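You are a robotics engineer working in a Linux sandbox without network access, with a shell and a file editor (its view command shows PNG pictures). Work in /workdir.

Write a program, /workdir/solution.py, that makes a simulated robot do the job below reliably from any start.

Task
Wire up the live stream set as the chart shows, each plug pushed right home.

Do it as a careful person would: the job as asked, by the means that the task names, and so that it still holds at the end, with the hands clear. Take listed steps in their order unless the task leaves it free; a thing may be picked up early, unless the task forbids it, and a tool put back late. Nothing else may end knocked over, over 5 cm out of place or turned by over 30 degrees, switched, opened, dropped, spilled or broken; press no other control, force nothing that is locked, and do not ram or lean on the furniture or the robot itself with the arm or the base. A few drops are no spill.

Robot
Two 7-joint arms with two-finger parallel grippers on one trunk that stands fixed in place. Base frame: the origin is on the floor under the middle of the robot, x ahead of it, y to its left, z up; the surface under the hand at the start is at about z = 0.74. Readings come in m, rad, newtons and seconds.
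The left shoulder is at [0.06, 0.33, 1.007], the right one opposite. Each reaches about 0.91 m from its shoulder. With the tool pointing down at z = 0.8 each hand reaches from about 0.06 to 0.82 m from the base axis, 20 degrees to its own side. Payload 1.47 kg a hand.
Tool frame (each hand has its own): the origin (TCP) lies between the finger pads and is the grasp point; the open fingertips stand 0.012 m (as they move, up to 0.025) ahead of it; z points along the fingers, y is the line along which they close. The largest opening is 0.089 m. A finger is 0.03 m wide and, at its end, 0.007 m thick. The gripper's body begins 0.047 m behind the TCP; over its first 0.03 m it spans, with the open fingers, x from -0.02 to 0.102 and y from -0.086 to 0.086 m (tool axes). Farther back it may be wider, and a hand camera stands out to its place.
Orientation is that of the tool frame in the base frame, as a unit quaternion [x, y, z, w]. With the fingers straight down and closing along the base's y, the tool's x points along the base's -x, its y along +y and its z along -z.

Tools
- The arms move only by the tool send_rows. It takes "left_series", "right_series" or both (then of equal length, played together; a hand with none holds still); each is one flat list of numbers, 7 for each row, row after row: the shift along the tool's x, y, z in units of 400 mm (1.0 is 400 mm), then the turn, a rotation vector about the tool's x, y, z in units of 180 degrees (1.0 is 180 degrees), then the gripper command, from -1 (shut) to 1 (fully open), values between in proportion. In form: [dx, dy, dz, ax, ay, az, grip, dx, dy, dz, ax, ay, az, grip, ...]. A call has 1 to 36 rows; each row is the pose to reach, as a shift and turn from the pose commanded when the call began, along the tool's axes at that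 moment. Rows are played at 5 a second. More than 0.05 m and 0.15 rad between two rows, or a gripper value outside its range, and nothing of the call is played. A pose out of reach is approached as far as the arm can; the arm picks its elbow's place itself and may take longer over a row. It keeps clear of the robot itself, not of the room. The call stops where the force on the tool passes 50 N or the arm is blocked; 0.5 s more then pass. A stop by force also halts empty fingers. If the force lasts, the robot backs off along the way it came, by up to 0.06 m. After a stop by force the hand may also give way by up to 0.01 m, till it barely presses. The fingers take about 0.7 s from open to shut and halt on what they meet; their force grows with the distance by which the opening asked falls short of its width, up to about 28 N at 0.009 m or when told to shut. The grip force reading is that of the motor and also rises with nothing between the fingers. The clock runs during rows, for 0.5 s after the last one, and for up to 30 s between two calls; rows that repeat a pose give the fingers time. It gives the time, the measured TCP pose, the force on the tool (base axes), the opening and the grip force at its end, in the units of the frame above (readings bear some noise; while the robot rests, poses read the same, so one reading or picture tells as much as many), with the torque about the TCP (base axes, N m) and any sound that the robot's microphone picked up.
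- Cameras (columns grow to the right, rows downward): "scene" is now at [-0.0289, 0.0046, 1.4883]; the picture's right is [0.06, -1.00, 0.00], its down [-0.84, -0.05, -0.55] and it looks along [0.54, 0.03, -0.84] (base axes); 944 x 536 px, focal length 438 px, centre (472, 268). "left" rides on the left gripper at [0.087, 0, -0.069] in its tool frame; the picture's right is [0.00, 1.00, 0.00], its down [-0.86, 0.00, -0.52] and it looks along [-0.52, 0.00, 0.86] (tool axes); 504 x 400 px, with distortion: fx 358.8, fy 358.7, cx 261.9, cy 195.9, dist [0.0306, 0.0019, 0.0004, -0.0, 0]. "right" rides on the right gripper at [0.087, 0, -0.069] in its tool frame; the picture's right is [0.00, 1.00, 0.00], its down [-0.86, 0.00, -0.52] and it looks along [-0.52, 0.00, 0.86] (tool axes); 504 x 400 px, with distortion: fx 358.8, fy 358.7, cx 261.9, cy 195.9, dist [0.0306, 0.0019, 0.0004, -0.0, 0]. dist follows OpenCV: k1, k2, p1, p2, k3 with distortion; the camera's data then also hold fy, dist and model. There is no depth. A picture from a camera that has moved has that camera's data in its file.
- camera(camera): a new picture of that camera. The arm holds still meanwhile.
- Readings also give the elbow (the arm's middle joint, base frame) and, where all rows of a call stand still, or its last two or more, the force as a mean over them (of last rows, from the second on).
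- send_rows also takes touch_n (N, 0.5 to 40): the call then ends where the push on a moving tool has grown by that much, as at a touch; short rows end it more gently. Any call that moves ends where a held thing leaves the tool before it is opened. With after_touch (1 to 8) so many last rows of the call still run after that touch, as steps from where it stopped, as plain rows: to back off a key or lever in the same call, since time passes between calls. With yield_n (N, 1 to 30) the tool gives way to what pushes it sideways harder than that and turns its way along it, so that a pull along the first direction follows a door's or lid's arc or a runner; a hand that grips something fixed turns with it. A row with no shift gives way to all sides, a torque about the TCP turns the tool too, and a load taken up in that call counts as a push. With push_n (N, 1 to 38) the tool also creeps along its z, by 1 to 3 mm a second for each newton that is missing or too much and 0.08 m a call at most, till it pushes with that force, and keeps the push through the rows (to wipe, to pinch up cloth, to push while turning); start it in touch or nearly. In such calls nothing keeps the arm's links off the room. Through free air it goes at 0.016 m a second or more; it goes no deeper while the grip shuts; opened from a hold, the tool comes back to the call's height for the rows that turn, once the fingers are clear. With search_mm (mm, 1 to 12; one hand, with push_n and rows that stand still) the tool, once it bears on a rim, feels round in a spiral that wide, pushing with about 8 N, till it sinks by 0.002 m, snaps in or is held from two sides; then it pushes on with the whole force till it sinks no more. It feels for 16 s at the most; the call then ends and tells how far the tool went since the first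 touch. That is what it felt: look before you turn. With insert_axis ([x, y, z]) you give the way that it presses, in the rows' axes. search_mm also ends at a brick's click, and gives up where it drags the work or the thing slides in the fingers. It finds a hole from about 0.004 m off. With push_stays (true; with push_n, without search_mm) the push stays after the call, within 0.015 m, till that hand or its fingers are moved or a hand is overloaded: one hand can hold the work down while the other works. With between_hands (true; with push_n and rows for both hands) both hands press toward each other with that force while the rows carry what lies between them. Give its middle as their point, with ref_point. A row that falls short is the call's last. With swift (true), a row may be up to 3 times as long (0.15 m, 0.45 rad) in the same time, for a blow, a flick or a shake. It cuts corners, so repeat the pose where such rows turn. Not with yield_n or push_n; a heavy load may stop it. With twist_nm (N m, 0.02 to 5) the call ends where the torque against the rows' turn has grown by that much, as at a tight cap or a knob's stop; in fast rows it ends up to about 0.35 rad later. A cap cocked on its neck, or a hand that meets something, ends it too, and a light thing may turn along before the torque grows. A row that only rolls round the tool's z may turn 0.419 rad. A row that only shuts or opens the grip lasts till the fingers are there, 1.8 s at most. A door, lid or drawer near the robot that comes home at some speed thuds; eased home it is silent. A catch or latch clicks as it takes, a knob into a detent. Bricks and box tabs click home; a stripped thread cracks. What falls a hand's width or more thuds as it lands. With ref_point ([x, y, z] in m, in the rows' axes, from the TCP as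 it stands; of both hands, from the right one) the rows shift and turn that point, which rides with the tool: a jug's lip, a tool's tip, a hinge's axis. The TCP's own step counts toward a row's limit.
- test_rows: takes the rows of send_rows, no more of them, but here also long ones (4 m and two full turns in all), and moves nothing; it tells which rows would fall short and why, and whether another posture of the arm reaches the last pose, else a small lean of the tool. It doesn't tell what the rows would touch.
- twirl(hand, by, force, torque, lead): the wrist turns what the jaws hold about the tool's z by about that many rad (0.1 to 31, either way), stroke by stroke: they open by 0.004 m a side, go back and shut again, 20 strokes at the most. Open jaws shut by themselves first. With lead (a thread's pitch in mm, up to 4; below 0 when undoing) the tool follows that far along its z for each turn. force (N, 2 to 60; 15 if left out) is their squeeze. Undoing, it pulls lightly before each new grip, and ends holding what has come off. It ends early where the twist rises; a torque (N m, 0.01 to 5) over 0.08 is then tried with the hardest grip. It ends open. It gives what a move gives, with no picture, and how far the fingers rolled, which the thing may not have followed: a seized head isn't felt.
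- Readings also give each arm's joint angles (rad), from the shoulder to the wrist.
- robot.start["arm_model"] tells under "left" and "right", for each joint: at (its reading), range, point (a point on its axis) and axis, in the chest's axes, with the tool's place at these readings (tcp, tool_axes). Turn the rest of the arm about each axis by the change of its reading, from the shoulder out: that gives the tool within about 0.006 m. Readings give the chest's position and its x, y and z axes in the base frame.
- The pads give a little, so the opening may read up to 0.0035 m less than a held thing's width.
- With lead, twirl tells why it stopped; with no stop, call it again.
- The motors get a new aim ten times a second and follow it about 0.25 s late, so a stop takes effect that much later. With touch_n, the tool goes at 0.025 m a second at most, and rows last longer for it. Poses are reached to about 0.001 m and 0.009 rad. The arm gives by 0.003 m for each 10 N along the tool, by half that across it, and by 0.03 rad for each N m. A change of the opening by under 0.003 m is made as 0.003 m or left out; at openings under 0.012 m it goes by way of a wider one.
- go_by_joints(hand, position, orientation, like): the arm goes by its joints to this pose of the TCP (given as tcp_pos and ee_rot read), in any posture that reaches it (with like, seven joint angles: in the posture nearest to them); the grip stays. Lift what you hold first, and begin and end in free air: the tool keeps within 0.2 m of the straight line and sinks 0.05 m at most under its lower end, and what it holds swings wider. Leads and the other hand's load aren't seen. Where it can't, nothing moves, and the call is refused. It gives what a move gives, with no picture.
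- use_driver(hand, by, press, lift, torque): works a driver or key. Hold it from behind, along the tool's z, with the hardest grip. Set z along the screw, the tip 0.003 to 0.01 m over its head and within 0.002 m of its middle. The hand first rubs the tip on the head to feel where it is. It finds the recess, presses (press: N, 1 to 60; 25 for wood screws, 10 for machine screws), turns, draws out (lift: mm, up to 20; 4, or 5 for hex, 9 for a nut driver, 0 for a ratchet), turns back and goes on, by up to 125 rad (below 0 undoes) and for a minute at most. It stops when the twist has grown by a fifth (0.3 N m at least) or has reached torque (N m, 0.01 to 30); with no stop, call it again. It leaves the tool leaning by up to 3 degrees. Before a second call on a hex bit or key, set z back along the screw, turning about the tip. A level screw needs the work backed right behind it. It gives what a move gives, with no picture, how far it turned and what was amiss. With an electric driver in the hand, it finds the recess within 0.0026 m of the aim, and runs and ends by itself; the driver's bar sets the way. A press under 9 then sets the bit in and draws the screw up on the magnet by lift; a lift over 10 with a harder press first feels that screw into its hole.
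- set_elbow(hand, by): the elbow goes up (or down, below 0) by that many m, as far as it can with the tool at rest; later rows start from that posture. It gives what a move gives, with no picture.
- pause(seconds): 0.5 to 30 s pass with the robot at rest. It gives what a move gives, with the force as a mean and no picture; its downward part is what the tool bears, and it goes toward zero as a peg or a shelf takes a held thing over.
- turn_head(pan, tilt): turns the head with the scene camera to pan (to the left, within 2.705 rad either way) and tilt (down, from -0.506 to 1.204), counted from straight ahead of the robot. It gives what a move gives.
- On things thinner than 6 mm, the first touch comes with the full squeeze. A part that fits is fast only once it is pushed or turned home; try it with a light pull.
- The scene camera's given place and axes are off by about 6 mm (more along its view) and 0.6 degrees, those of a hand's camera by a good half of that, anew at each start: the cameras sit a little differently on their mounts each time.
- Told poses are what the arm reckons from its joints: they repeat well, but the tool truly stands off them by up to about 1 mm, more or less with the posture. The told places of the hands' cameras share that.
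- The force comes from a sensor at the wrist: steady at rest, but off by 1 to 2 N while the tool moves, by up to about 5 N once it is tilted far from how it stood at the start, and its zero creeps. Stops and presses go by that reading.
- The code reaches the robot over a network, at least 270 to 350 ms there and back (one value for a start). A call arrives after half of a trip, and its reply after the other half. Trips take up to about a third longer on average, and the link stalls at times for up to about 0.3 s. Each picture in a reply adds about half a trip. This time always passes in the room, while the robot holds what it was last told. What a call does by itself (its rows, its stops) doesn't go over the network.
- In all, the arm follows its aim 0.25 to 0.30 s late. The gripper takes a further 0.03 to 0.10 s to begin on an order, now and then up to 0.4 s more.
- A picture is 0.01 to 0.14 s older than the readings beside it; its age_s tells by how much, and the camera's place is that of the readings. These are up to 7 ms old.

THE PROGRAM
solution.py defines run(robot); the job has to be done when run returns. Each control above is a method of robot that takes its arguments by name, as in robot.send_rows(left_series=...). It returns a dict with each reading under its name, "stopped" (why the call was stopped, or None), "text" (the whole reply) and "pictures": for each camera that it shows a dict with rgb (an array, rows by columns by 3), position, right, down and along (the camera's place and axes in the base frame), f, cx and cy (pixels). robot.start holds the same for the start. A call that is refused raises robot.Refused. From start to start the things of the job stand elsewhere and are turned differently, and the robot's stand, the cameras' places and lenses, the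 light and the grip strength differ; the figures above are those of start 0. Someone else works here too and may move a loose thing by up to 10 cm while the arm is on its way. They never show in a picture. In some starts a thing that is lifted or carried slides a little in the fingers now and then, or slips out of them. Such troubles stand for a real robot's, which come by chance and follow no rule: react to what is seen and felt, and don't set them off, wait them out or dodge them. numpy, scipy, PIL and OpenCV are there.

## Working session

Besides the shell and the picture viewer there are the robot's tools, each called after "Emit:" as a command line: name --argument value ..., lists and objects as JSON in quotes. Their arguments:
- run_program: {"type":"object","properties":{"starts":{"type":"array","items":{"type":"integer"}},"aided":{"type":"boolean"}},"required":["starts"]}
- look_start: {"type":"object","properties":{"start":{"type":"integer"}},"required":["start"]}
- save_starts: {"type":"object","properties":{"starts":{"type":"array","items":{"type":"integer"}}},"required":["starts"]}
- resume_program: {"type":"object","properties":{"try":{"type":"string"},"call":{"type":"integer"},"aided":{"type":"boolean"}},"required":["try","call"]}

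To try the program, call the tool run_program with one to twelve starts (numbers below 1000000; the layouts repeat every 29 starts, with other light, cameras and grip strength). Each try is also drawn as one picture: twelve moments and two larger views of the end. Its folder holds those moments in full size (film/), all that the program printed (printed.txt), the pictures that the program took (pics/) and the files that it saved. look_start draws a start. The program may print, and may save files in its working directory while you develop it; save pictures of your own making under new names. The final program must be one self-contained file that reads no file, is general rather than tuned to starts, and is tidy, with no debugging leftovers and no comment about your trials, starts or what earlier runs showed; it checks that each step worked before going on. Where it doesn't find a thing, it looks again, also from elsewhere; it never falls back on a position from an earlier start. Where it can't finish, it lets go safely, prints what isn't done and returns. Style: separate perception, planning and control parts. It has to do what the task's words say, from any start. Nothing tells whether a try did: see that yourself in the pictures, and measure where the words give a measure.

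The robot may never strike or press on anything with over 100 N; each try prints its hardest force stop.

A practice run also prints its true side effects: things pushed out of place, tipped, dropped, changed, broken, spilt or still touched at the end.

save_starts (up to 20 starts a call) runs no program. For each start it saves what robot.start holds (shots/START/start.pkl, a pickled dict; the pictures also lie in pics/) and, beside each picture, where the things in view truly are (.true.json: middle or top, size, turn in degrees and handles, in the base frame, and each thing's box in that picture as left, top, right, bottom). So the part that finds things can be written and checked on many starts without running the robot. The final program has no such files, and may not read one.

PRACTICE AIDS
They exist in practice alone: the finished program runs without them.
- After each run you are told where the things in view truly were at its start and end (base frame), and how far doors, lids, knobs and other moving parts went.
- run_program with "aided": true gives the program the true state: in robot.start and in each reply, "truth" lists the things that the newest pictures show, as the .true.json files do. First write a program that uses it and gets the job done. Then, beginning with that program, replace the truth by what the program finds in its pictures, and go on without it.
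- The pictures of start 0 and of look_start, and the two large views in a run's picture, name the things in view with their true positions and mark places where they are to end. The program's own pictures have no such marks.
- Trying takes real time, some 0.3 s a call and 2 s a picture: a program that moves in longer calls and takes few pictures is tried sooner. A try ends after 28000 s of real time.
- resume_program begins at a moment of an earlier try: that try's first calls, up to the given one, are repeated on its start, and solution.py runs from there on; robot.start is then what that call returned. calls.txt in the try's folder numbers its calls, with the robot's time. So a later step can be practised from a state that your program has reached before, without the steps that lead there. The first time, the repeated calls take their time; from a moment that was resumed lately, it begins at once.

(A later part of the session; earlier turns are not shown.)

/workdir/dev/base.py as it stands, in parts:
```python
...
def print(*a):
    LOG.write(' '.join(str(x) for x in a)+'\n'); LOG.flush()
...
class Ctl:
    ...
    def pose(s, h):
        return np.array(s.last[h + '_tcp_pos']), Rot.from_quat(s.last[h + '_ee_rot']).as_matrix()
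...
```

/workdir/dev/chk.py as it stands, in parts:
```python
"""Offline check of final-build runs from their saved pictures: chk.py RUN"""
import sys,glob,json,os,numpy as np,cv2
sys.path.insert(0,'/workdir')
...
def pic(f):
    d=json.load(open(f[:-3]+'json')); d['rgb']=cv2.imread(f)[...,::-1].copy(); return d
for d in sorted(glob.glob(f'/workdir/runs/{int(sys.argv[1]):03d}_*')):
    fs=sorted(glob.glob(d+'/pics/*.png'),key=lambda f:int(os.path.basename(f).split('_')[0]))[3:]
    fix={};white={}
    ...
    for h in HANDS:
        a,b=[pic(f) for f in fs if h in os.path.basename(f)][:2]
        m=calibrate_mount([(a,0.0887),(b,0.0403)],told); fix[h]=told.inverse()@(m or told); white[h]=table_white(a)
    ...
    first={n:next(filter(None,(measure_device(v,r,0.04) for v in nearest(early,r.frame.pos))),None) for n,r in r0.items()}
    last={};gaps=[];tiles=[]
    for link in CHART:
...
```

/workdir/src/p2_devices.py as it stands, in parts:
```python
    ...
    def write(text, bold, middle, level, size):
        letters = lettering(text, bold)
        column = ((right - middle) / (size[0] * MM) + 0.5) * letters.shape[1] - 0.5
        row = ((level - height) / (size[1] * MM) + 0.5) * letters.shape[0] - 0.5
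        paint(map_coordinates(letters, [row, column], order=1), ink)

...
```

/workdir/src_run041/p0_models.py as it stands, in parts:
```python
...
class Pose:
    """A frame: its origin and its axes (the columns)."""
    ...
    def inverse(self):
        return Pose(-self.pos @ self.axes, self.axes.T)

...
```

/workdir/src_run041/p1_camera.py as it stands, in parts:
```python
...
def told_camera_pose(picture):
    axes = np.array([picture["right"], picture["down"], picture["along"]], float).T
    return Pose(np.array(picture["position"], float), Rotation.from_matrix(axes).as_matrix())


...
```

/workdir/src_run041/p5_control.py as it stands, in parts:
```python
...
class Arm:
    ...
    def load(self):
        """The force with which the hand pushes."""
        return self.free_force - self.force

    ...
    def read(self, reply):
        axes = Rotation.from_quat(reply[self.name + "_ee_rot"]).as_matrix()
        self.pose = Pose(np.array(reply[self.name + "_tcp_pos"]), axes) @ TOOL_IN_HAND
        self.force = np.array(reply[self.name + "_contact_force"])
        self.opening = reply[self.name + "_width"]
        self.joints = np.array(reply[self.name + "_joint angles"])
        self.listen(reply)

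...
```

Emit:
run_program --starts '[1000,1001,1002,1003,1004,1005,1006,1007,1008,1009,1010,1011]'

```text
start 1000: the program ran to its end; ended at 820 s after 380 calls; force stops 0; side effects: none; picture: runs/042_start1000/film.png
truly, at the start (base frame, m): purple lead middle [0.443, 0.246, 0.744]; purple plug middle [0.576, 0.306, 0.747], turned -87.0 degrees; purple plug middle [0.563, 0.2, 0.748], turned -82.0 degrees; red lead middle [0.461, 0.139, 0.743]; red plug middle [0.587, 0.15, 0.745], turned -109.0 degrees; red plug middle [0.552, 0.048, 0.745], turned -113.0 degrees; green lead middle [0.468, -0.045, 0.744]; green plug middle [0.605, -0.006, 0.746], turned -97.0 degrees; green plug middle [0.559, -0.148, 0.746], turned -116.0 degrees; blue lead middle [0.549, -0.155, 0.743]; blue plug middle [0.659, -0.096, 0.745], turned -94.0 degrees; blue plug middle [0.669, -0.207, 0.745], turned -88.0 degrees; yellow lead middle [0.461, -0.398, 0.743]; yellow plug middle [0.562, -0.318, 0.746], turned -77.0 degrees; yellow plug middle [0.587, -0.423, 0.746], turned -77.0 degrees; mixer middle [0.755, 0.133, 0.779], turned -91.0 degrees
truly, at the end (base frame, m): purple lead middle [0.602, 0.237, 0.757]; purple plug middle [0.75, 0.303, 0.774], turned -92.0 degrees; purple plug middle [0.695, 0.198, 0.774], turned -88.0 degrees; red lead middle [0.596, 0.084, 0.76]; red plug middle [0.689, 0.11, 0.774], turned -90.0 degrees; red plug middle [0.699, -0.024, 0.774], turned -90.0 degrees; green lead middle [0.606, -0.073, 0.761]; green plug middle [0.694, 0.066, 0.774], turned -88.0 degrees; green plug middle [0.718, -0.205, 0.774], turned -92.0 degrees; blue lead middle [0.596, -0.166, 0.754]; blue plug middle [0.7, -0.07, 0.773], turned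 -87.0 degrees; blue plug middle [0.712, -0.253, 0.774], turned -92.0 degrees; yellow lead middle [0.6, -0.256, 0.757]; yellow plug middle [0.703, -0.117, 0.774], turned -86.0 degrees; yellow plug middle [0.682, -0.403, 0.774], turned -92.0 degrees
Taking it up anew: the plug has slipped

start 1001: the program ran to its end; ended at 822 s after 376 calls; force stops 0; side effects: none; picture: runs/042_start1001/film.png
truly, at the start (base frame, m): purple lead middle [0.47, 0.25, 0.743]; purple plug middle [0.573, 0.342, 0.747], turned -71.0 degrees; purple plug middle [0.608, 0.239, 0.747], turned -71.0 degrees; red lead middle [0.425, 0.085, 0.745]; red plug middle [0.553, 0.143, 0.745], turned -79.0 degrees; red plug middle [0.527, 0.038, 0.745], turned -82.0 degrees; green lead middle [0.493, 0.033, 0.744]; green plug middle [0.609, 0.097, 0.746], turned -84.0 degrees; green plug middle [0.616, -0.011, 0.746], turned -88.0 degrees; blue lead middle [0.431, -0.04, 0.743]; blue plug middle [0.556, -0.057, 0.746], turned -124.0 degrees; blue plug middle [0.501, -0.151, 0.745], turned -124.0 degrees; yellow lead middle [0.425, -0.396, 0.743]; yellow plug middle [0.521, -0.311, 0.746], turned -73.0 degrees; yellow plug middle [0.552, -0.414, 0.746], turned -73.0 degrees; microphone middle [0.737, 0.31, 0.863], turned -97.0 degrees
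truly, at the end (base frame, m): purple lead middle [0.567, 0.26, 0.756]; purple plug middle [0.675, 0.316, 0.774], turned -96.0 degrees; purple plug middle [0.707, 0.202, 0.774], turned -99.0 degrees; red lead middle [0.573, 0.056, 0.756]; red plug middle [0.686, 0.116, 0.774], turned -99.0 degrees; red plug middle [0.687, -0.015, 0.774], turned -91.0 degrees; green lead middle [0.575, -0.047, 0.758]; green plug middle [0.683, 0.072, 0.774], turned -99.0 degrees; green plug middle [0.667, -0.19, 0.774], turned -100.0 degrees; blue lead middle [0.561, -0.13, 0.753]; blue plug middle [0.684, -0.061, 0.773], turned -93.0 degrees; blue plug middle [0.655, -0.236, 0.774], turned -101.0 degrees; yellow lead middle [0.587, -0.248, 0.76]; yellow plug middle [0.683, -0.107, 0.774], turned -93.0 degrees; yellow plug middle [0.675, -0.395, 0.774], turned -91.0 degrees

start 1002: the program ran to its end; ended at 1132 s after 505 calls; force stops 0; side effects: none; picture: runs/042_start1002/film.png
truly, at the start (base frame, m): purple lead middle [0.479, 0.357, 0.744]; purple plug middle [0.617, 0.361, 0.747], turned -112.0 degrees; purple plug middle [0.578, 0.261, 0.747], turned -110.0 degrees; red lead middle [0.467, 0.245, 0.743]; red plug middle [0.568, 0.323, 0.745], turned -81.0 degrees; red plug middle [0.593, 0.208, 0.745], turned -82.0 degrees; green lead middle [0.455, 0.057, 0.743]; green plug middle [0.55, 0.147, 0.746], turned -71.0 degrees; green plug middle [0.585, 0.044, 0.746], turned -71.0 degrees; blue lead middle [0.516, -0.106, 0.743]; blue plug middle [0.603, -0.012, 0.745], turned -68.0 degrees; blue plug middle [0.644, -0.112, 0.745], turned -69.0 degrees; yellow lead middle [0.419, -0.152, 0.743]; yellow plug middle [0.49, -0.044, 0.746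], turned -59.0 degrees; yellow plug middle [0.546, -0.138, 0.747], turned -58.0 degrees; microphone middle [0.729, 0.467, 0.863], turned -92.0 degrees
truly, at the end (base frame, m): purple lead middle [0.548, 0.405, 0.756]; purple plug middle [0.667, 0.469, 0.774], turned -92.0 degrees; purple plug middle [0.678, 0.358, 0.774], turned -85.0 degrees; red lead middle [0.567, 0.194, 0.755]; red plug middle [0.678, 0.27, 0.773], turned -85.0 degrees; red plug middle [0.681, 0.127, 0.773], turned -88.0 degrees; green lead middle [0.605, 0.076, 0.763]; green plug middle [0.686, 0.226, 0.774], turned -84.0 degrees; green plug middle [0.716, -0.055, 0.774], turned -84.0 degrees; blue lead middle [0.591, -0.024, 0.755]; blue plug middle [0.683, 0.08, 0.774], turned -87.0 degrees; blue plug middle [0.716, -0.103, 0.774], turned -85.0 degrees; yellow lead middle [0.587, -0.101, 0.76]; yellow plug middle [0.67, -0.249, 0.774], turned -91.0 degrees; yellow plug middle [0.686, 0.034, 0.774], turned 92.0 degrees
Taking it up anew: the plug had to be laid out first
Taking it up anew: the plug had to be laid out first
Taking it up anew: the plug had to be laid out first

start 1003: the program ran to its end; ended at 1015 s after 451 calls; force stops 0; side effects: none; picture: runs/042_start1003/film.png
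truly, at the start (base frame, m): purple lead middle [0.384, 0.348, 0.743]; purple plug middle [0.522, 0.344, 0.747], turned -114.0 degrees; purple plug middle [0.477, 0.246, 0.747], turned -114.0 degrees; red lead middle [0.366, 0.058, 0.743]; red plug middle [0.461, 0.144, 0.745], turned -73.0 degrees; red plug middle [0.493, 0.041, 0.745], turned -73.0 degrees; green lead middle [0.405, 0.006, 0.743]; green plug middle [0.506, 0.089, 0.746], turned -75.0 degrees; green plug middle [0.534, -0.016, 0.746], turned -75.0 degrees; blue lead middle [0.297, -0.186, 0.741]; blue plug middle [0.416, -0.13, 0.745], turned -89.0 degrees; blue plug middle [0.41, -0.234, 0.745], turned -85.0 degrees; yellow lead middle [0.286, -0.296, 0.742]; yellow plug middle [0.412, -0.283, 0.746], turned -108.0 degrees; yellow plug middle [0.382, -0.383, 0.746], turned -109.0 degrees; mixer middle [0.653, 0.132, 0.779], turned -90.0 degrees
truly, at the end (base frame, m): purple lead middle [0.49, 0.256, 0.756]; purple plug middle [0.635, 0.308, 0.774], turned -75.0 degrees; purple plug middle [0.594, 0.203, 0.774], turned -92.0 degrees; red lead middle [0.473, 0.04, 0.756]; red plug middle [0.583, 0.115, 0.773], turned -91.0 degrees; red plug middle [0.59, -0.031, 0.774], turned -91.0 degrees; green lead middle [0.487, -0.071, 0.758]; green plug middle [0.585, 0.071, 0.774], turned -91.0 degrees; green plug middle [0.578, -0.216, 0.774], turned -91.0 degrees; blue lead middle [0.491, -0.157, 0.758]; blue plug middle [0.589, -0.077, 0.774], turned -90.0 degrees; blue plug middle [0.574, -0.263, 0.774], turned -93.0 degrees; yellow lead middle [0.486, -0.254, 0.76]; yellow plug middle [0.589, -0.123, 0.774], turned -90.0 degrees; yellow plug middle [0.574, -0.395, 0.774], turned -91.0 degrees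; ring light middle [0.655, -0.395, 0.929], turned -90.0 degrees
Taking it up anew: the plug has slid in the fingers

start 1004: the program ran to its end; ended at 795 s after 355 calls; force stops 0; side effects: none; picture: runs/042_start1004/film.png
truly, at the start (base frame, m): purple lead middle [0.412, 0.312, 0.744]; purple plug middle [0.541, 0.365, 0.747], turned -90.0 degrees; purple plug middle [0.537, 0.257, 0.747], turned -90.0 degrees; red lead middle [0.461, 0.272, 0.743]; red plug middle [0.581, 0.316, 0.745], turned -94.0 degrees; red plug middle [0.572, 0.208, 0.745], turned -94.0 degrees; green lead middle [0.444, 0.082, 0.743]; green plug middle [0.564, 0.135, 0.746], turned -91.0 degrees; green plug middle [0.563, 0.027, 0.746], turned -91.0 degrees; blue lead middle [0.43, -0.059, 0.743]; blue plug middle [0.551, -0.017, 0.745], turned -96.0 degrees; blue plug middle [0.54, -0.124, 0.745], turned -96.0 degrees; yellow lead middle [0.352, -0.218, 0.742]; yellow plug middle [0.466, -0.159, 0.746], turned -87.0 degrees; yellow plug middle [0.471, -0.266, 0.746], turned -87.0 degrees; phone dock middle [0.686, -0.169, 0.844], turned -84.0 degrees
truly, at the end (base frame, m): purple lead middle [0.525, 0.244, 0.762]; purple plug middle [0.642, 0.336, 0.774], turned -72.0 degrees; purple plug middle [0.635, 0.246, 0.774], turned -92.0 degrees; red lead middle [0.506, 0.112, 0.757]; red plug middle [0.624, 0.159, 0.774], turned -93.0 degrees; red plug middle [0.608, 0.026, 0.774], turned -86.0 degrees; green lead middle [0.521, -0.018, 0.758]; green plug middle [0.626, 0.114, 0.774], turned -92.0 degrees; green plug middle [0.614, -0.152, 0.774], turned -84.0 degrees; blue lead middle [0.504, -0.118, 0.754]; blue plug middle [0.613, -0.02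, 0.773], turned -84.0 degrees; blue plug middle [0.615, -0.2, 0.773], turned -84.0 degrees; yellow lead middle [0.523, -0.208, 0.758]; yellow plug middle [0.619, -0.066, 0.774], turned -83.0 degrees; yellow plug middle [0.618, -0.347, 0.774], turned -90.0 degrees; ring light middle [0.698, -0.347, 0.929], turned -91.0 degrees

start 1005: the program ran to its end; ended at 833 s after 377 calls; force stops 0; side effects: none; picture: runs/042_start1005/film.png
truly, at the start (base frame, m): purple lead middle [0.431, 0.273, 0.743]; purple plug middle [0.566, 0.298, 0.747], turned -102.0 degrees; purple plug middle [0.543, 0.193, 0.747], turned -102.0 degrees; red lead middle [0.503, 0.108, 0.743]; red plug middle [0.623, 0.155, 0.745], turned -93.0 degrees; red plug middle [0.616, 0.047, 0.745], turned -93.0 degrees; green lead middle [0.456, -0.031, 0.743]; green plug middle [0.539, 0.07, 0.746], turned -63.0 degrees; green plug middle [0.587, -0.027, 0.746], turned -64.0 degrees; blue lead middle [0.54, -0.25, 0.743]; blue plug middle [0.662, -0.21, 0.745], turned -97.0 degrees; blue plug middle [0.65, -0.318, 0.745], turned -97.0 degrees; yellow lead middle [0.406, -0.227, 0.743]; yellow plug middle [0.534, -0.226, 0.747], turned -115.0 degrees; yellow plug middle [0.49, -0.325, 0.746], turned -114.0 degrees; ring light middle [0.755, -0.395, 0.929], turned -90.0 degrees
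truly, at the end (base frame, m): purple lead middle [0.562, 0.249, 0.756]; purple plug middle [0.664, 0.304, 0.774], turned -91.0 degrees; purple plug middle [0.708, 0.204, 0.774], turned -100.0 degrees; red lead middle [0.567, 0.058, 0.755]; red plug middle [0.684, 0.119, 0.774], turned -102.0 degrees; red plug middle [0.673, -0.021, 0.774], turned -90.0 degrees; green lead middle [0.608, -0.07, 0.764]; green plug middle [0.68, 0.075, 0.774], turned -100.0 degrees; green plug middle [0.723, -0.21, 0.774], turned -91.0 degrees; blue lead middle [0.588, -0.175, 0.756]; blue plug middle [0.673, -0.068, 0.774], turned -87.0 degrees; blue plug middle [0.719, -0.258, 0.774], turned -91.0 degrees; yellow lead middle [0.581, -0.254, 0.755]; yellow plug middle [0.675, -0.114, 0.774], turned -88.0 degrees; yellow plug middle [0.675, -0.395, 0.774], turned -90.0 degrees

start 1006: the program ran to its end; ended at 862 s after 390 calls; force stops 0; side effects: none; picture: runs/042_start1006/film.png
truly, at the start (base frame, m): purple lead middle [0.437, 0.294, 0.743]; purple plug middle [0.575, 0.3, 0.747], turned -111.0 degrees; purple plug middle [0.536, 0.199, 0.747], turned -111.0 degrees; red lead middle [0.445, -0.004, 0.743]; red plug middle [0.552, 0.066, 0.745], turned -81.0 degrees; red plug middle [0.569, -0.041, 0.745], turned -82.0 degrees; green lead middle [0.476, -0.053, 0.744]; green plug middle [0.592, 0.01, 0.746], turned -86.0 degrees; green plug middle [0.599, -0.099, 0.746], turned -86.0 degrees; blue lead middle [0.439, -0.218, 0.743]; blue plug middle [0.538, -0.138, 0.745], turned -76.0 degrees; blue plug middle [0.565, -0.242, 0.745], turned -76.0 degrees; yellow lead middle [0.352, -0.274, 0.742]; yellow plug middle [0.46, -0.204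, 0.747], turned -82.0 degrees; yellow plug middle [0.475, -0.311, 0.746], turned -82.0 degrees; mixer middle [0.701, 0.139, 0.779], turned -88.0 degrees
truly, at the end (base frame, m): purple lead middle [0.51, 0.244, 0.756]; purple plug middle [0.636, 0.302, 0.774], turned -82.0 degrees; purple plug middle [0.634, 0.205, 0.774], turned -89.0 degrees; red lead middle [0.521, 0.05, 0.755]; red plug middle [0.628, 0.117, 0.773], turned -89.0 degrees; red plug middle [0.641, -0.017, 0.773], turned -94.0 degrees; green lead middle [0.585, -0.075, 0.759]; green plug middle [0.633, 0.073, 0.774], turned -88.0 degrees; green plug middle [0.725, -0.199, 0.774], turned -94.0 degrees; blue lead middle [0.572, -0.165, 0.758]; blue plug middle [0.638, -0.064, 0.774], turned -92.0 degrees; blue plug middle [0.717, -0.246, 0.774], turned -95.0 degrees; yellow lead middle [0.54, -0.248, 0.756]; yellow plug middle [0.637, -0.109, 0.774], turned -94.0 degrees; yellow plug middle [0.625, -0.395, 0.774], turned -91.0 degrees; ring light middle [0.705, -0.395, 0.929], turned -90.0 degrees
Taking it up anew: the plug has slid in the fingers

start 1007: the program ran to its end; ended at 772 s after 348 calls; force stops 0; side effects: none; picture: runs/042_start1007/film.png
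truly, at the start (base frame, m): purple lead middle [0.428, 0.257, 0.743]; purple plug middle [0.55, 0.321, 0.747], turned -86.0 degrees; purple plug middle [0.559, 0.213, 0.747], turned -85.0 degrees; red lead middle [0.431, 0.226, 0.744]; red plug middle [0.558, 0.27, 0.745], turned -96.0 degrees; red plug middle [0.534, 0.16, 0.745], turned -88.0 degrees; green lead middle [0.52, -0.052, 0.743]; green plug middle [0.617, 0.036, 0.746], turned -72.0 degrees; green plug middle [0.65, -0.067, 0.746], turned -72.0 degrees; blue lead middle [0.401, -0.129, 0.743]; blue plug middle [0.483, -0.048, 0.745], turned -61.0 degrees; blue plug middle [0.536, -0.142, 0.745], turned -61.0 degrees; yellow lead middle [0.34, -0.232, 0.741]; yellow plug middle [0.461, -0.189, 0.746], turned -95.0 degrees; yellow plug middle [0.452, -0.295, 0.746], turned -95.0 degrees; microphone middle [0.731, 0.406, 0.863], turned -81.0 degrees
truly, at the end (base frame, m): purple lead middle [0.53, 0.347, 0.756]; purple plug middle [0.669, 0.396, 0.774], turned -80.0 degrees; purple plug middle [0.64, 0.305, 0.774], turned -91.0 degrees; red lead middle [0.541, 0.14, 0.756]; red plug middle [0.63, 0.218, 0.774], turned -92.0 degrees; red plug middle [0.676, 0.082, 0.773], turned -90.0 degrees; green lead middle [0.573, 0.024, 0.756]; green plug middle [0.632, 0.173, 0.774], turned -91.0 degrees; green plug middle [0.701, -0.1, 0.774], turned -85.0 degrees; blue lead middle [0.582, -0.05, 0.756]; blue plug middle [0.677, 0.035, 0.774], turned -88.0 degrees; blue plug middle [0.702, -0.147, 0.774], turned -86.0 degrees; yellow lead middle [0.562, -0.144, 0.756]; yellow plug middle [0.68, -0.01, 0.774], turned -88.0 degrees; yellow plug middle [0.625, -0.295, 0.775], turned -90.0 degrees

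start 1008: the program ran to its end; ended at 838 s after 393 calls; force stops 0; side effects: none; picture: runs/042_start1008/film.png
truly, at the start (base frame, m): purple lead middle [0.529, 0.284, 0.743]; purple plug middle [0.651, 0.349, 0.747], turned -85.0 degrees; purple plug middle [0.66, 0.241, 0.747], turned -85.0 degrees; red lead middle [0.531, 0.104, 0.743]; red plug middle [0.658, 0.121, 0.745], turned -107.0 degrees; red plug middle [0.626, 0.018, 0.745], turned -107.0 degrees; green lead middle [0.448, -0.096, 0.743]; green plug middle [0.535, 0.002, 0.746], turned -66.0 degrees; green plug middle [0.579, -0.096, 0.746], turned -66.0 degrees; blue lead middle [0.483, -0.219, 0.743]; blue plug middle [0.588, -0.145, 0.745], turned -80.0 degrees; blue plug middle [0.607, -0.252, 0.745], turned -80.0 degrees; yellow lead middle [0.436, -0.388, 0.743]; yellow plug middle [0.516, -0.287, 0.746], turned -63.0 degrees; yellow plug middle [0.565, -0.383, 0.746], turned -63.0 degrees; phone dock middle [0.719, -0.235, 0.844], turned -93.0 degrees
truly, at the end (base frame, m): purple lead middle [0.59, 0.237, 0.757]; purple plug middle [0.718, 0.295, 0.774], turned -82.0 degrees; purple plug middle [0.713, 0.194, 0.774], turned -88.0 degrees; red lead middle [0.587, 0.064, 0.755]; red plug middle [0.709, 0.106, 0.773], turned -88.0 degrees; red plug middle [0.692, -0.008, 0.773], turned -105.0 degrees; green lead middle [0.586, -0.061, 0.757]; green plug middle [0.714, 0.063, 0.774], turned -89.0 degrees; green plug middle [0.652, -0.206, 0.774], turned -93.0 degrees; blue lead middle [0.559, -0.132, 0.755]; blue plug middle [0.678, -0.05, 0.774], turned -108.0 degrees; blue plug middle [0.646, -0.254, 0.774], turned -93.0 degrees; yellow lead middle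 [0.584, -0.24, 0.763]; yellow plug middle [0.663, -0.095, 0.774], turned -107.0 degrees; yellow plug middle [0.675, -0.395, 0.774], turned -90.0 degrees

start 1009: the program ran to its end; ended at 956 s after 422 calls; force stops 0; side effects: none; picture: runs/042_start1009/film.png
truly, at the start (base frame, m): purple lead middle [0.375, 0.411, 0.743]; purple plug middle [0.511, 0.441, 0.747], turned -101.0 degrees; purple plug middle [0.49, 0.335, 0.747], turned -101.0 degrees; red lead middle [0.403, 0.184, 0.744]; red plug middle [0.481, 0.29, 0.745], turned -58.0 degrees; red plug middle [0.527, 0.19, 0.745], turned -60.0 degrees; green lead middle [0.436, 0.202, 0.744]; green plug middle [0.565, 0.235, 0.746], turned -102.0 degrees; green plug middle [0.542, 0.127, 0.746], turned -98.0 degrees; blue lead middle [0.339, 0.065, 0.741]; blue plug middle [0.457, 0.092, 0.745], turned -100.0 degrees; blue plug middle [0.45, 0.002, 0.745], turned -102.0 degrees; yellow lead middle [0.444, -0.163, 0.743]; yellow plug middle [0.573, -0.162, 0.746], turned -115.0 degrees; yellow plug middle [0.528, -0.26, 0.746], turned -115.0 degrees; microphone middle [0.699, 0.477, 0.863], turned -76.0 degrees
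truly, at the end (base frame, m): purple lead middle [0.515, 0.392, 0.756]; purple plug middle [0.642, 0.463, 0.774], turned -75.0 degrees; purple plug middle [0.638, 0.345, 0.774], turned -92.0 degrees; red lead middle [0.528, 0.172, 0.755]; red plug middle [0.627, 0.256, 0.773], turned -90.0 degrees; red plug middle [0.652, 0.113, 0.774], turned -79.0 degrees; green lead middle [0.534, 0.077, 0.759]; green plug middle [0.63, 0.213, 0.774], turned -91.0 degrees; green plug middle [0.635, -0.049, 0.775], turned -91.0 degrees; blue lead middle [0.535, -0.014, 0.754]; blue plug middle [0.66, 0.068, 0.773], turned -78.0 degrees; blue plug middle [0.631, -0.097, 0.773], turned -90.0 degrees; yellow lead middle [0.55, -0.107, 0.759]; yellow plug middle [0.671, 0.023, 0.774], turned -78.0 degrees; yellow plug middle [0.625, -0.245, 0.774], turned -90.0 degrees; microphone middle [0.703, 0.479, 0.863], turned -75.0 degrees
Taking it up anew: the plug had to be laid out first
Taking it up anew: the plug had to be laid out first

start 1010: the program ran to its end; ended at 946 s after 424 calls; force stops 0; side effects: none; picture: runs/042_start1010/film.png
truly, at the start (base frame, m): purple lead middle [0.455, 0.455, 0.743]; purple plug middle [0.593, 0.455, 0.747], turned -113.0 degrees; purple plug middle [0.551, 0.356, 0.747], turned -113.0 degrees; red lead middle [0.437, 0.159, 0.743]; red plug middle [0.523, 0.254, 0.745], turned -67.0 degrees; red plug middle [0.565, 0.154, 0.745], turned -67.0 degrees; green lead middle [0.488, 0.029, 0.743]; green plug middle [0.595, 0.105, 0.746], turned -79.0 degrees; green plug middle [0.615, -0.001, 0.746], turned -79.0 degrees; blue lead middle [0.457, -0.152, 0.743]; blue plug middle [0.574, -0.1, 0.745], turned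 -91.0 degrees; blue plug middle [0.573, -0.208, 0.745], turned -91.0 degrees; yellow lead middle [0.328, -0.141, 0.74]; yellow plug middle [0.445, -0.087, 0.746], turned -90.0 degrees; yellow plug middle [0.445, -0.195, 0.746], turned -90.0 degrees; ring light middle [0.703, -0.3, 0.929], turned -94.0 degrees
truly, at the end (base frame, m): purple lead middle [0.52, 0.344, 0.756]; purple plug middle [0.655, 0.4, 0.774], turned -81.0 degrees; purple plug middle [0.636, 0.291, 0.774], turned -90.0 degrees; red lead middle [0.539, 0.122, 0.756]; red plug middle [0.628, 0.202, 0.773], turned -88.0 degrees; red plug middle [0.674, 0.073, 0.773], turned -88.0 degrees; green lead middle [0.54, 0.011, 0.756]; green plug middle [0.632, 0.159, 0.774], turned -89.0 degrees; green plug middle [0.633, -0.117, 0.774], turned -82.0 degrees; blue lead middle [0.549, -0.067, 0.754]; blue plug middle [0.676, 0.027, 0.774], turned -88.0 degrees; blue plug middle [0.636, -0.165, 0.773], turned -83.0 degrees; yellow lead middle [0.556, -0.147, 0.759]; yellow plug middle [0.679, -0.018, 0.774], turned -88.0 degrees; yellow plug middle [0.623, -0.294, 0.774], turned -95.0 degrees
Taking it up anew: the plug had to be laid out first
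Taking it up anew: the plug had to be laid out first

start 1011: the program ran to its end; ended at 950 s after 428 calls; force stops 0; side effects: none; picture: runs/042_start1011/film.png
truly, at the start (base frame, m): purple lead middle [0.391, 0.295, 0.743]; purple plug middle [0.521, 0.343, 0.747], turned -93.0 degrees; purple plug middle [0.515, 0.235, 0.747], turned -93.0 degrees; red lead middle [0.439, 0.085, 0.743]; red plug middle [0.562, 0.122, 0.745], turned -98.0 degrees; red plug middle [0.546, 0.015, 0.745], turned -98.0 degrees; green lead middle [0.386, -0.045, 0.743]; green plug middle [0.473, 0.053, 0.746], turned -65.0 degrees; green plug middle [0.517, -0.046, 0.746], turned -66.0 degrees; blue lead middle [0.452, -0.198, 0.743]; blue plug middle [0.57, -0.149, 0.745], turned -93.0 degrees; blue plug middle [0.565, -0.257, 0.745], turned -93.0 degrees; yellow lead middle [0.332, -0.285, 0.741]; yellow plug middle [0.449, -0.231, 0.747], turned -89.0 degrees; yellow plug middle [0.45, -0.338, 0.746], turned -90.0 degrees; phone dock middle [0.7, -0.182, 0.844], turned -87.0 degrees
truly, at the end (base frame, m): purple lead middle [0.53, 0.272, 0.757]; purple plug middle [0.642, 0.343, 0.774], turned -62.0 degrees; purple plug middle [0.659, 0.252, 0.774], turned -98.0 degrees; red lead middle [0.518, 0.11, 0.755]; red plug middle [0.64, 0.166, 0.774], turned -98.0 degrees; red plug middle [0.618, 0.021, 0.773], turned -97.0 degrees; green lead middle [0.54, -0.017, 0.764]; green plug middle [0.638, 0.122, 0.774], turned -97.0 degrees; green plug middle [0.631, -0.16, 0.774], turned -87.0 degrees; blue lead middle [0.513, -0.121, 0.754]; blue plug middle [0.615, -0.026, 0.774], turned -93.0 degrees; blue plug middle [0.629, -0.208,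 0.773], turned -88.0 degrees; yellow lead middle [0.525, -0.205, 0.758]; yellow plug middle [0.613, -0.072, 0.774], turned -94.0 degrees; yellow plug middle [0.625, -0.345, 0.774], turned -91.0 degrees
Taking it up anew: the plug had to be laid out first
Taking it up anew: the plug had to be laid out first
```

```bash
cd /workdir; cmp solution.py final_v1.py && cmp solution.py runs/042_start1000/solution.py && echo same; sed -i 's/            dv=measure_device(v,guess,0.04)/            dv=measure_device(v,first[link.device],0.04) or measure_device(v,guess,0.04)/; s/for v in nearest(late,guess.seat(link.label).pos)\[:3\]:/for v in nearest(late,first[link.device].seat(link.label).pos)[:3]:/' dev/chk.py; python3 dev/chk.py 42
```

```text
same
042_start1000 gaps [0.3, -0.6, -0.1, 0.2, -0.1, 0.0, 0.2, -0.0, 0.6, -0.1] moved {'mix': (10, 2), 'mic': (1, 0), 'cha': (4, 0), 'pho': (1, 1), 'rin': (1, 0)}
042_start1001 gaps [0.2, -0.7, '?', 0.2, '?', 0.0, '?', 0.0, 0.4, 0.2] moved {'mix': (3, -1), 'mic': (2, 1), 'pho': (9, 0), 'rin': (0, 0)}Traceback (most recent call last):
  File "/workdir/dev/chk.py", line 28, in <module>
    if np.hypot(guess.x-first[link.device].x,guess.y-first[link.device].y)>0.08: guess=first[link.device]
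                        ^^^^^^^^^^^^^^^^^^^^
AttributeError: 'NoneType' object has no attribute 'x'
```

View /workdir/v/a.png

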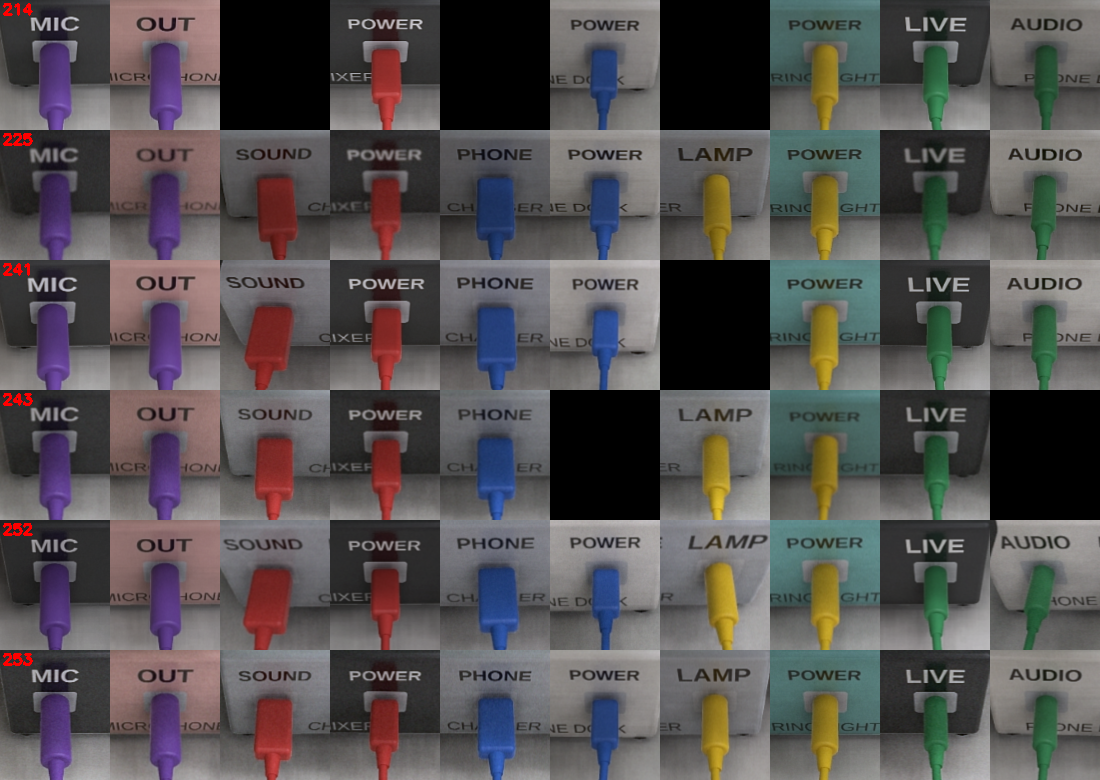

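Emit:
save_starts --starts '[1000,1001,1002,1003,1004,1005,1006,1007,1008,1009,1010,1011]'

```text
shots/1000: start.pkl, pics/000_scene.true.json, pics/000_right.true.json, pics/000_left.true.json
shots/1001: start.pkl, pics/000_scene.true.json, pics/000_right.true.json, pics/000_left.true.json
shots/1002: start.pkl, pics/000_scene.true.json, pics/000_right.true.json, pics/000_left.true.json
shots/1003: start.pkl, pics/000_scene.true.json, pics/000_right.true.json, pics/000_left.true.json
shots/1004: start.pkl, pics/000_scene.true.json, pics/000_right.true.json, pics/000_left.true.json
shots/1005: start.pkl, pics/000_scene.true.json, pics/000_right.true.json, pics/000_left.true.json
shots/1006: start.pkl, pics/000_scene.true.json, pics/000_right.true.json, pics/000_left.true.json
shots/1007: start.pkl, pics/000_scene.true.json, pics/000_right.true.json, pics/000_left.true.json
shots/1008: start.pkl, pics/000_scene.true.json, pics/000_right.true.json, pics/000_left.true.json
shots/1009: start.pkl, pics/000_scene.true.json, pics/000_right.true.json, pics/000_left.true.json
shots/1010: start.pkl, pics/000_scene.true.json, pics/000_right.true.json, pics/000_left.true.json
shots/1011: start.pkl, pics/000_scene.true.json, pics/000_right.true.json, pics/000_left.true.json
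```

```bash
cd /workdir; python3 - <<'EOF'
s=open('dev/chk.py').read()
s=s.replace("""        a,b=[pic(f)""","""        st=pickle.load(open('/workdir/shots/'+d.split('start')[-1]+'/start.pkl','rb'))
        told=Pose(np.array(st[h+'_tcp_pos']),Rotation.from_quat(st[h+'_ee_rot']).as_matrix()).inverse()@told_camera_pose(st['pictures'][h])
        a,b=[pic(f)""").replace("import sys,glob","import pickle,sys,glob")
open('dev/chk.py','w').write(s)
EOF
python3 dev/chk.py 42
```

```text
042_start1000 gaps [0.3, -0.5, -0.1, 0.2, -0.1, 0.0, 0.3, -0.0, 0.6, -0.1] moved {'mix': (10, 2), 'mic': (1, 0), 'cha': (4, 0), 'pho': (1, 1), 'rin': (1, 0)}
042_start1001 gaps [0.2, -0.7, '?', 0.2, '?', 0.0, '?', 0.0, 0.4, 0.2] moved {'mix': (3, -1), 'mic': (2, 1), 'pho': (9, 0), 'rin': (0, 0)}Traceback (most recent call last):
  File "/workdir/dev/chk.py", line 30, in <module>
    if np.hypot(guess.x-first[link.device].x,guess.y-first[link.device].y)>0.08: guess=first[link.device]
                        ^^^^^^^^^^^^^^^^^^^^
AttributeError: 'NoneType' object has no attribute 'x'
```

View /workdir/v/a.png

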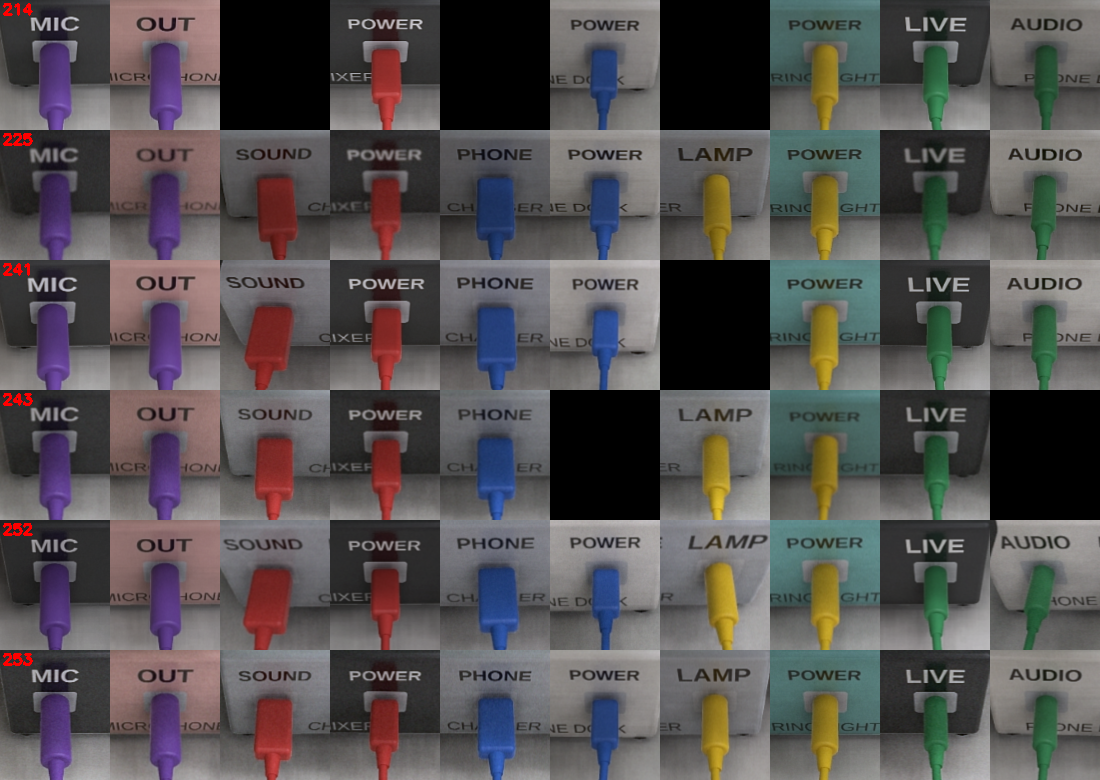

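```bash
cd /workdir; ls runs/042_start1002/pics/*.png | sort -t/ -k4 -n | head -20 | xargs -n1 basename | tr '\n' ' '; echo; cat runs/042_start1002/pics/018_scene.json; echo; python3 - <<'EOF'
s=open('/workdir/dev/chk.py').read()
s=s.replace("    last={};gaps=[]","    print(d,{h:np.round(fix[h].pos*1000,1) for h in fix},{n:(round(r.x,3),round(r.y,3),first[n] and (round(first[n].x,3),round(first[n].y,3))) for n,r in r0.items()},len(early),len(late),[v.pose.pos.round(3) for v in early])\n    last={};gaps=[]").replace("{int(sys.argv[1]):03d}_*')):\n    fs","042_start100[12]')):\n    fs")
import sys; sys.argv=['x','42']
exec(s)
EOF
```

```text
000_left.png 000_right.png 000_scene.png 006_left.png 008_left.png 011_right.png 013_right.png 017_scene.png 020_left.png 022_left.png 025_left.png 027_left.png 030_left.png 035_right.png 038_right.png 042_left.png 045_left.png 049_scene.png 052_left.png 054_left.png 

/workdir/runs/042_start1001 {'left': array([-0.1, -1.5, -7.7]), 'right': array([ 1.8, -1.5,  2.4])} {'microphone': (np.float64(0.707), np.float64(0.324), (np.float64(0.682), np.float64(0.317))), 'mixer': (np.float64(0.73), np.float64(0.139), (np.float64(0.703), np.float64(0.135))), 'charger': (np.float64(0.715), np.float64(-0.064), (np.float64(0.689), np.float64(-0.065))), 'phone dock': (np.float64(0.691), np.float64(-0.216), (np.float64(0.665), np.float64(-0.216))), 'ring light': (np.float64(0.715), np.float64(-0.397), (np.float64(0.689), np.float64(-0.395)))} 5 10 [array([0.557, 0.338, 0.932]), array([0.577, 0.154, 0.932]), array([ 0.567, -0.061,  0.922]), array([ 0.545, -0.203,  0.922]), array([ 0.569, -0.396,  0.923])]
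042_start1001 gaps [0.2, -0.7, '?', 0.2, '?', 0.0, '?', 0.0, 0.4, 0.2] moved {'mix': (3, -1), 'mic': (2, 1), 'pho': (9, 0), 'rin': (0, 0)}
/workdir/runs/042_start1002 {'left': array([0., 0., 0.]), 'right': array([0., 0., 0.])} {'microphone': (np.float64(0.668), np.float64(0.455), (np.float64(0.662), np.float64(0.47))), 'mixer': (np.float64(0.685), np.float64(0.238), None), 'charger': (np.float64(0.68), np.float64(0.075), None), 'phone dock': (np.float64(0.716), np.float64(-0.087), (np.float64(0.723), np.float64(-0.078))), 'ring light': (np.float64(0.673), np.float64(-0.252), None)} 9 10 [array([0.522, 0.455, 0.924]), array([0.54 , 0.24 , 0.926]), array([0.519, 0.278, 0.923]), array([0.52 , 0.199, 0.924]), array([0.535, 0.076, 0.924]), array([ 0.572, -0.101,  0.923]), array([ 0.527, -0.253,  0.926]), array([0.314, 0.422, 1.037]), array([0.543, 0.283, 0.924])]cat: runs/042_start1002/pics/018_scene.json: No such file or directory
Traceback (most recent call last):
  File "<stdin>", line 4, in <module>
  File "<string>", line 31, in <module>
AttributeError: 'NoneType' object has no attribute 'x'
```

```bash
cd /workdir; ls; cat dev/chk.py; cmp solution.py final_v1.py && echo same; ls -d */042* 042* 2>/dev/null | head -20
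```

```text
__pycache__
dev
final_v1.py
pics
runs
shots
solution.py
src
src_run017
src_run021
src_run023
src_run025
src_run030
src_run031
src_run032
src_run036
src_run038
src_run041
start0
v
"""Offline check of final-build runs from their saved pictures: chk.py RUN"""
import pickle,sys,glob,json,os,numpy as np,cv2
sys.path.insert(0,'/workdir')
from final_v1 import *
def pic(f):
    d=json.load(open(f[:-3]+'json')); d['rgb']=cv2.imread(f)[...,::-1].copy(); return d
for d in sorted(glob.glob(f'/workdir/runs/{int(sys.argv[1]):03d}_*')):
    fs=sorted(glob.glob(d+'/pics/*.png'),key=lambda f:int(os.path.basename(f).split('_')[0]))[3:]
    fix={};white={}
    s,c=0.5168,0.8561
    told=Pose(np.array([0.087,0,-0.069]),Rotation.from_matrix(np.array([[0,1,0],[-c,0,-s],[-s,0,c]]).T).as_matrix())
    for h in HANDS:
        st=pickle.load(open('/workdir/shots/'+d.split('start')[-1]+'/start.pkl','rb'))
        told=Pose(np.array(st[h+'_tcp_pos']),Rotation.from_quat(st[h+'_ee_rot']).as_matrix()).inverse()@told_camera_pose(st['pictures'][h])
        a,b=[pic(f) for f in fs if h in os.path.basename(f)][:2]
        m=calibrate_mount([(a,0.0887),(b,0.0403)],told); fix[h]=told.inverse()@(m or told); white[h]=table_white(a)
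    def view(f):
        p=pic(f); h='left' if 'left' in os.path.basename(f) else 'right'
        return View(p,told_camera_pose(p)@fix[h],white[h])
    sc=[i for i,f in enumerate(fs) if 'scene' in f]
    def rough(i):
        p=pic(fs[i]); return find_devices(View(p,told_camera_pose(p),table_white(p)))
    r0,r1=rough(sc[0]),rough(sc[-1])
    early=[view(f) for f in fs[sc[0]+1:sc[1]]]; late=[view(f) for f in fs[sc[-1]+1:]]
    def nearest(vs,p): return sorted(vs,key=lambda v:abs(v.pose.to_inner(p)[0])+0.1*np.linalg.norm(v.pose.pos-p))
    first={n:next(filter(None,(measure_device(v,r,0.04) for v in nearest(early,r.frame.pos))),None) for n,r in r0.items()}
    last={};gaps=[];tiles=[]
    for link in CHART:
        guess=r1.get(link.device) or first[link.device]
        if np.hypot(guess.x-first[link.device].x,guess.y-first[link.device].y)>0.08: guess=first[link.device]
        for v in nearest(late,first[link.device].seat(link.label).pos)[:3]:
            dv=measure_device(v,first[link.device],0.04) or measure_device(v,guess,0.04)
            if dv: break
        if dv is None: gaps.append('?'); tiles.append(np.zeros((130,110,3),np.uint8)); continue
        last[link.device]=dv
        g=measure_gap(v,Plug(link.lead,link.kind,dv.seat(link.label)),0.0,0.38)
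        gaps.append(None if g is None else round(float(g)*1000,1))
        x,y=v.project(dv.seat(link.label).ahead(-0.008).pos)
        t=cv2.getRectSubPix(np.clip(v.rgb*190,0,255).astype(np.uint8),(110,130),(float(x),float(y)))
        tiles.append(t[::-1,::-1,::-1])
    print(os.path.basename(d),'gaps',gaps,'moved',{k[:3]:(round(1000*np.hypot(last[k].x-first[k].x,last[k].y-first[k].y)),round(float(last[k].yaw-first[k].yaw)/DEG)) for k in last},flush=True)
    row=np.hstack(tiles).copy(); cv2.putText(row,d.split('start')[-1],(2,14),0,0.5,(0,0,255),2)
    cv2.imwrite('/workdir/v/row_'+os.path.basename(d)+'.png',row)
rows=[cv2.imread(f) for f in sorted(glob.glob(f'/workdir/v/row_{int(sys.argv[1]):03d}_*'))]
cv2.imwrite('/workdir/v/a.png',np.vstack(rows))
same
runs/042_start1000
runs/042_start1001
runs/042_start1002
runs/042_start1003
runs/042_start1004
runs/042_start1005
runs/042_start1006
runs/042_start1007
runs/042_start1008
runs/042_start1009
runs/042_start1010
runs/042_start1011
```

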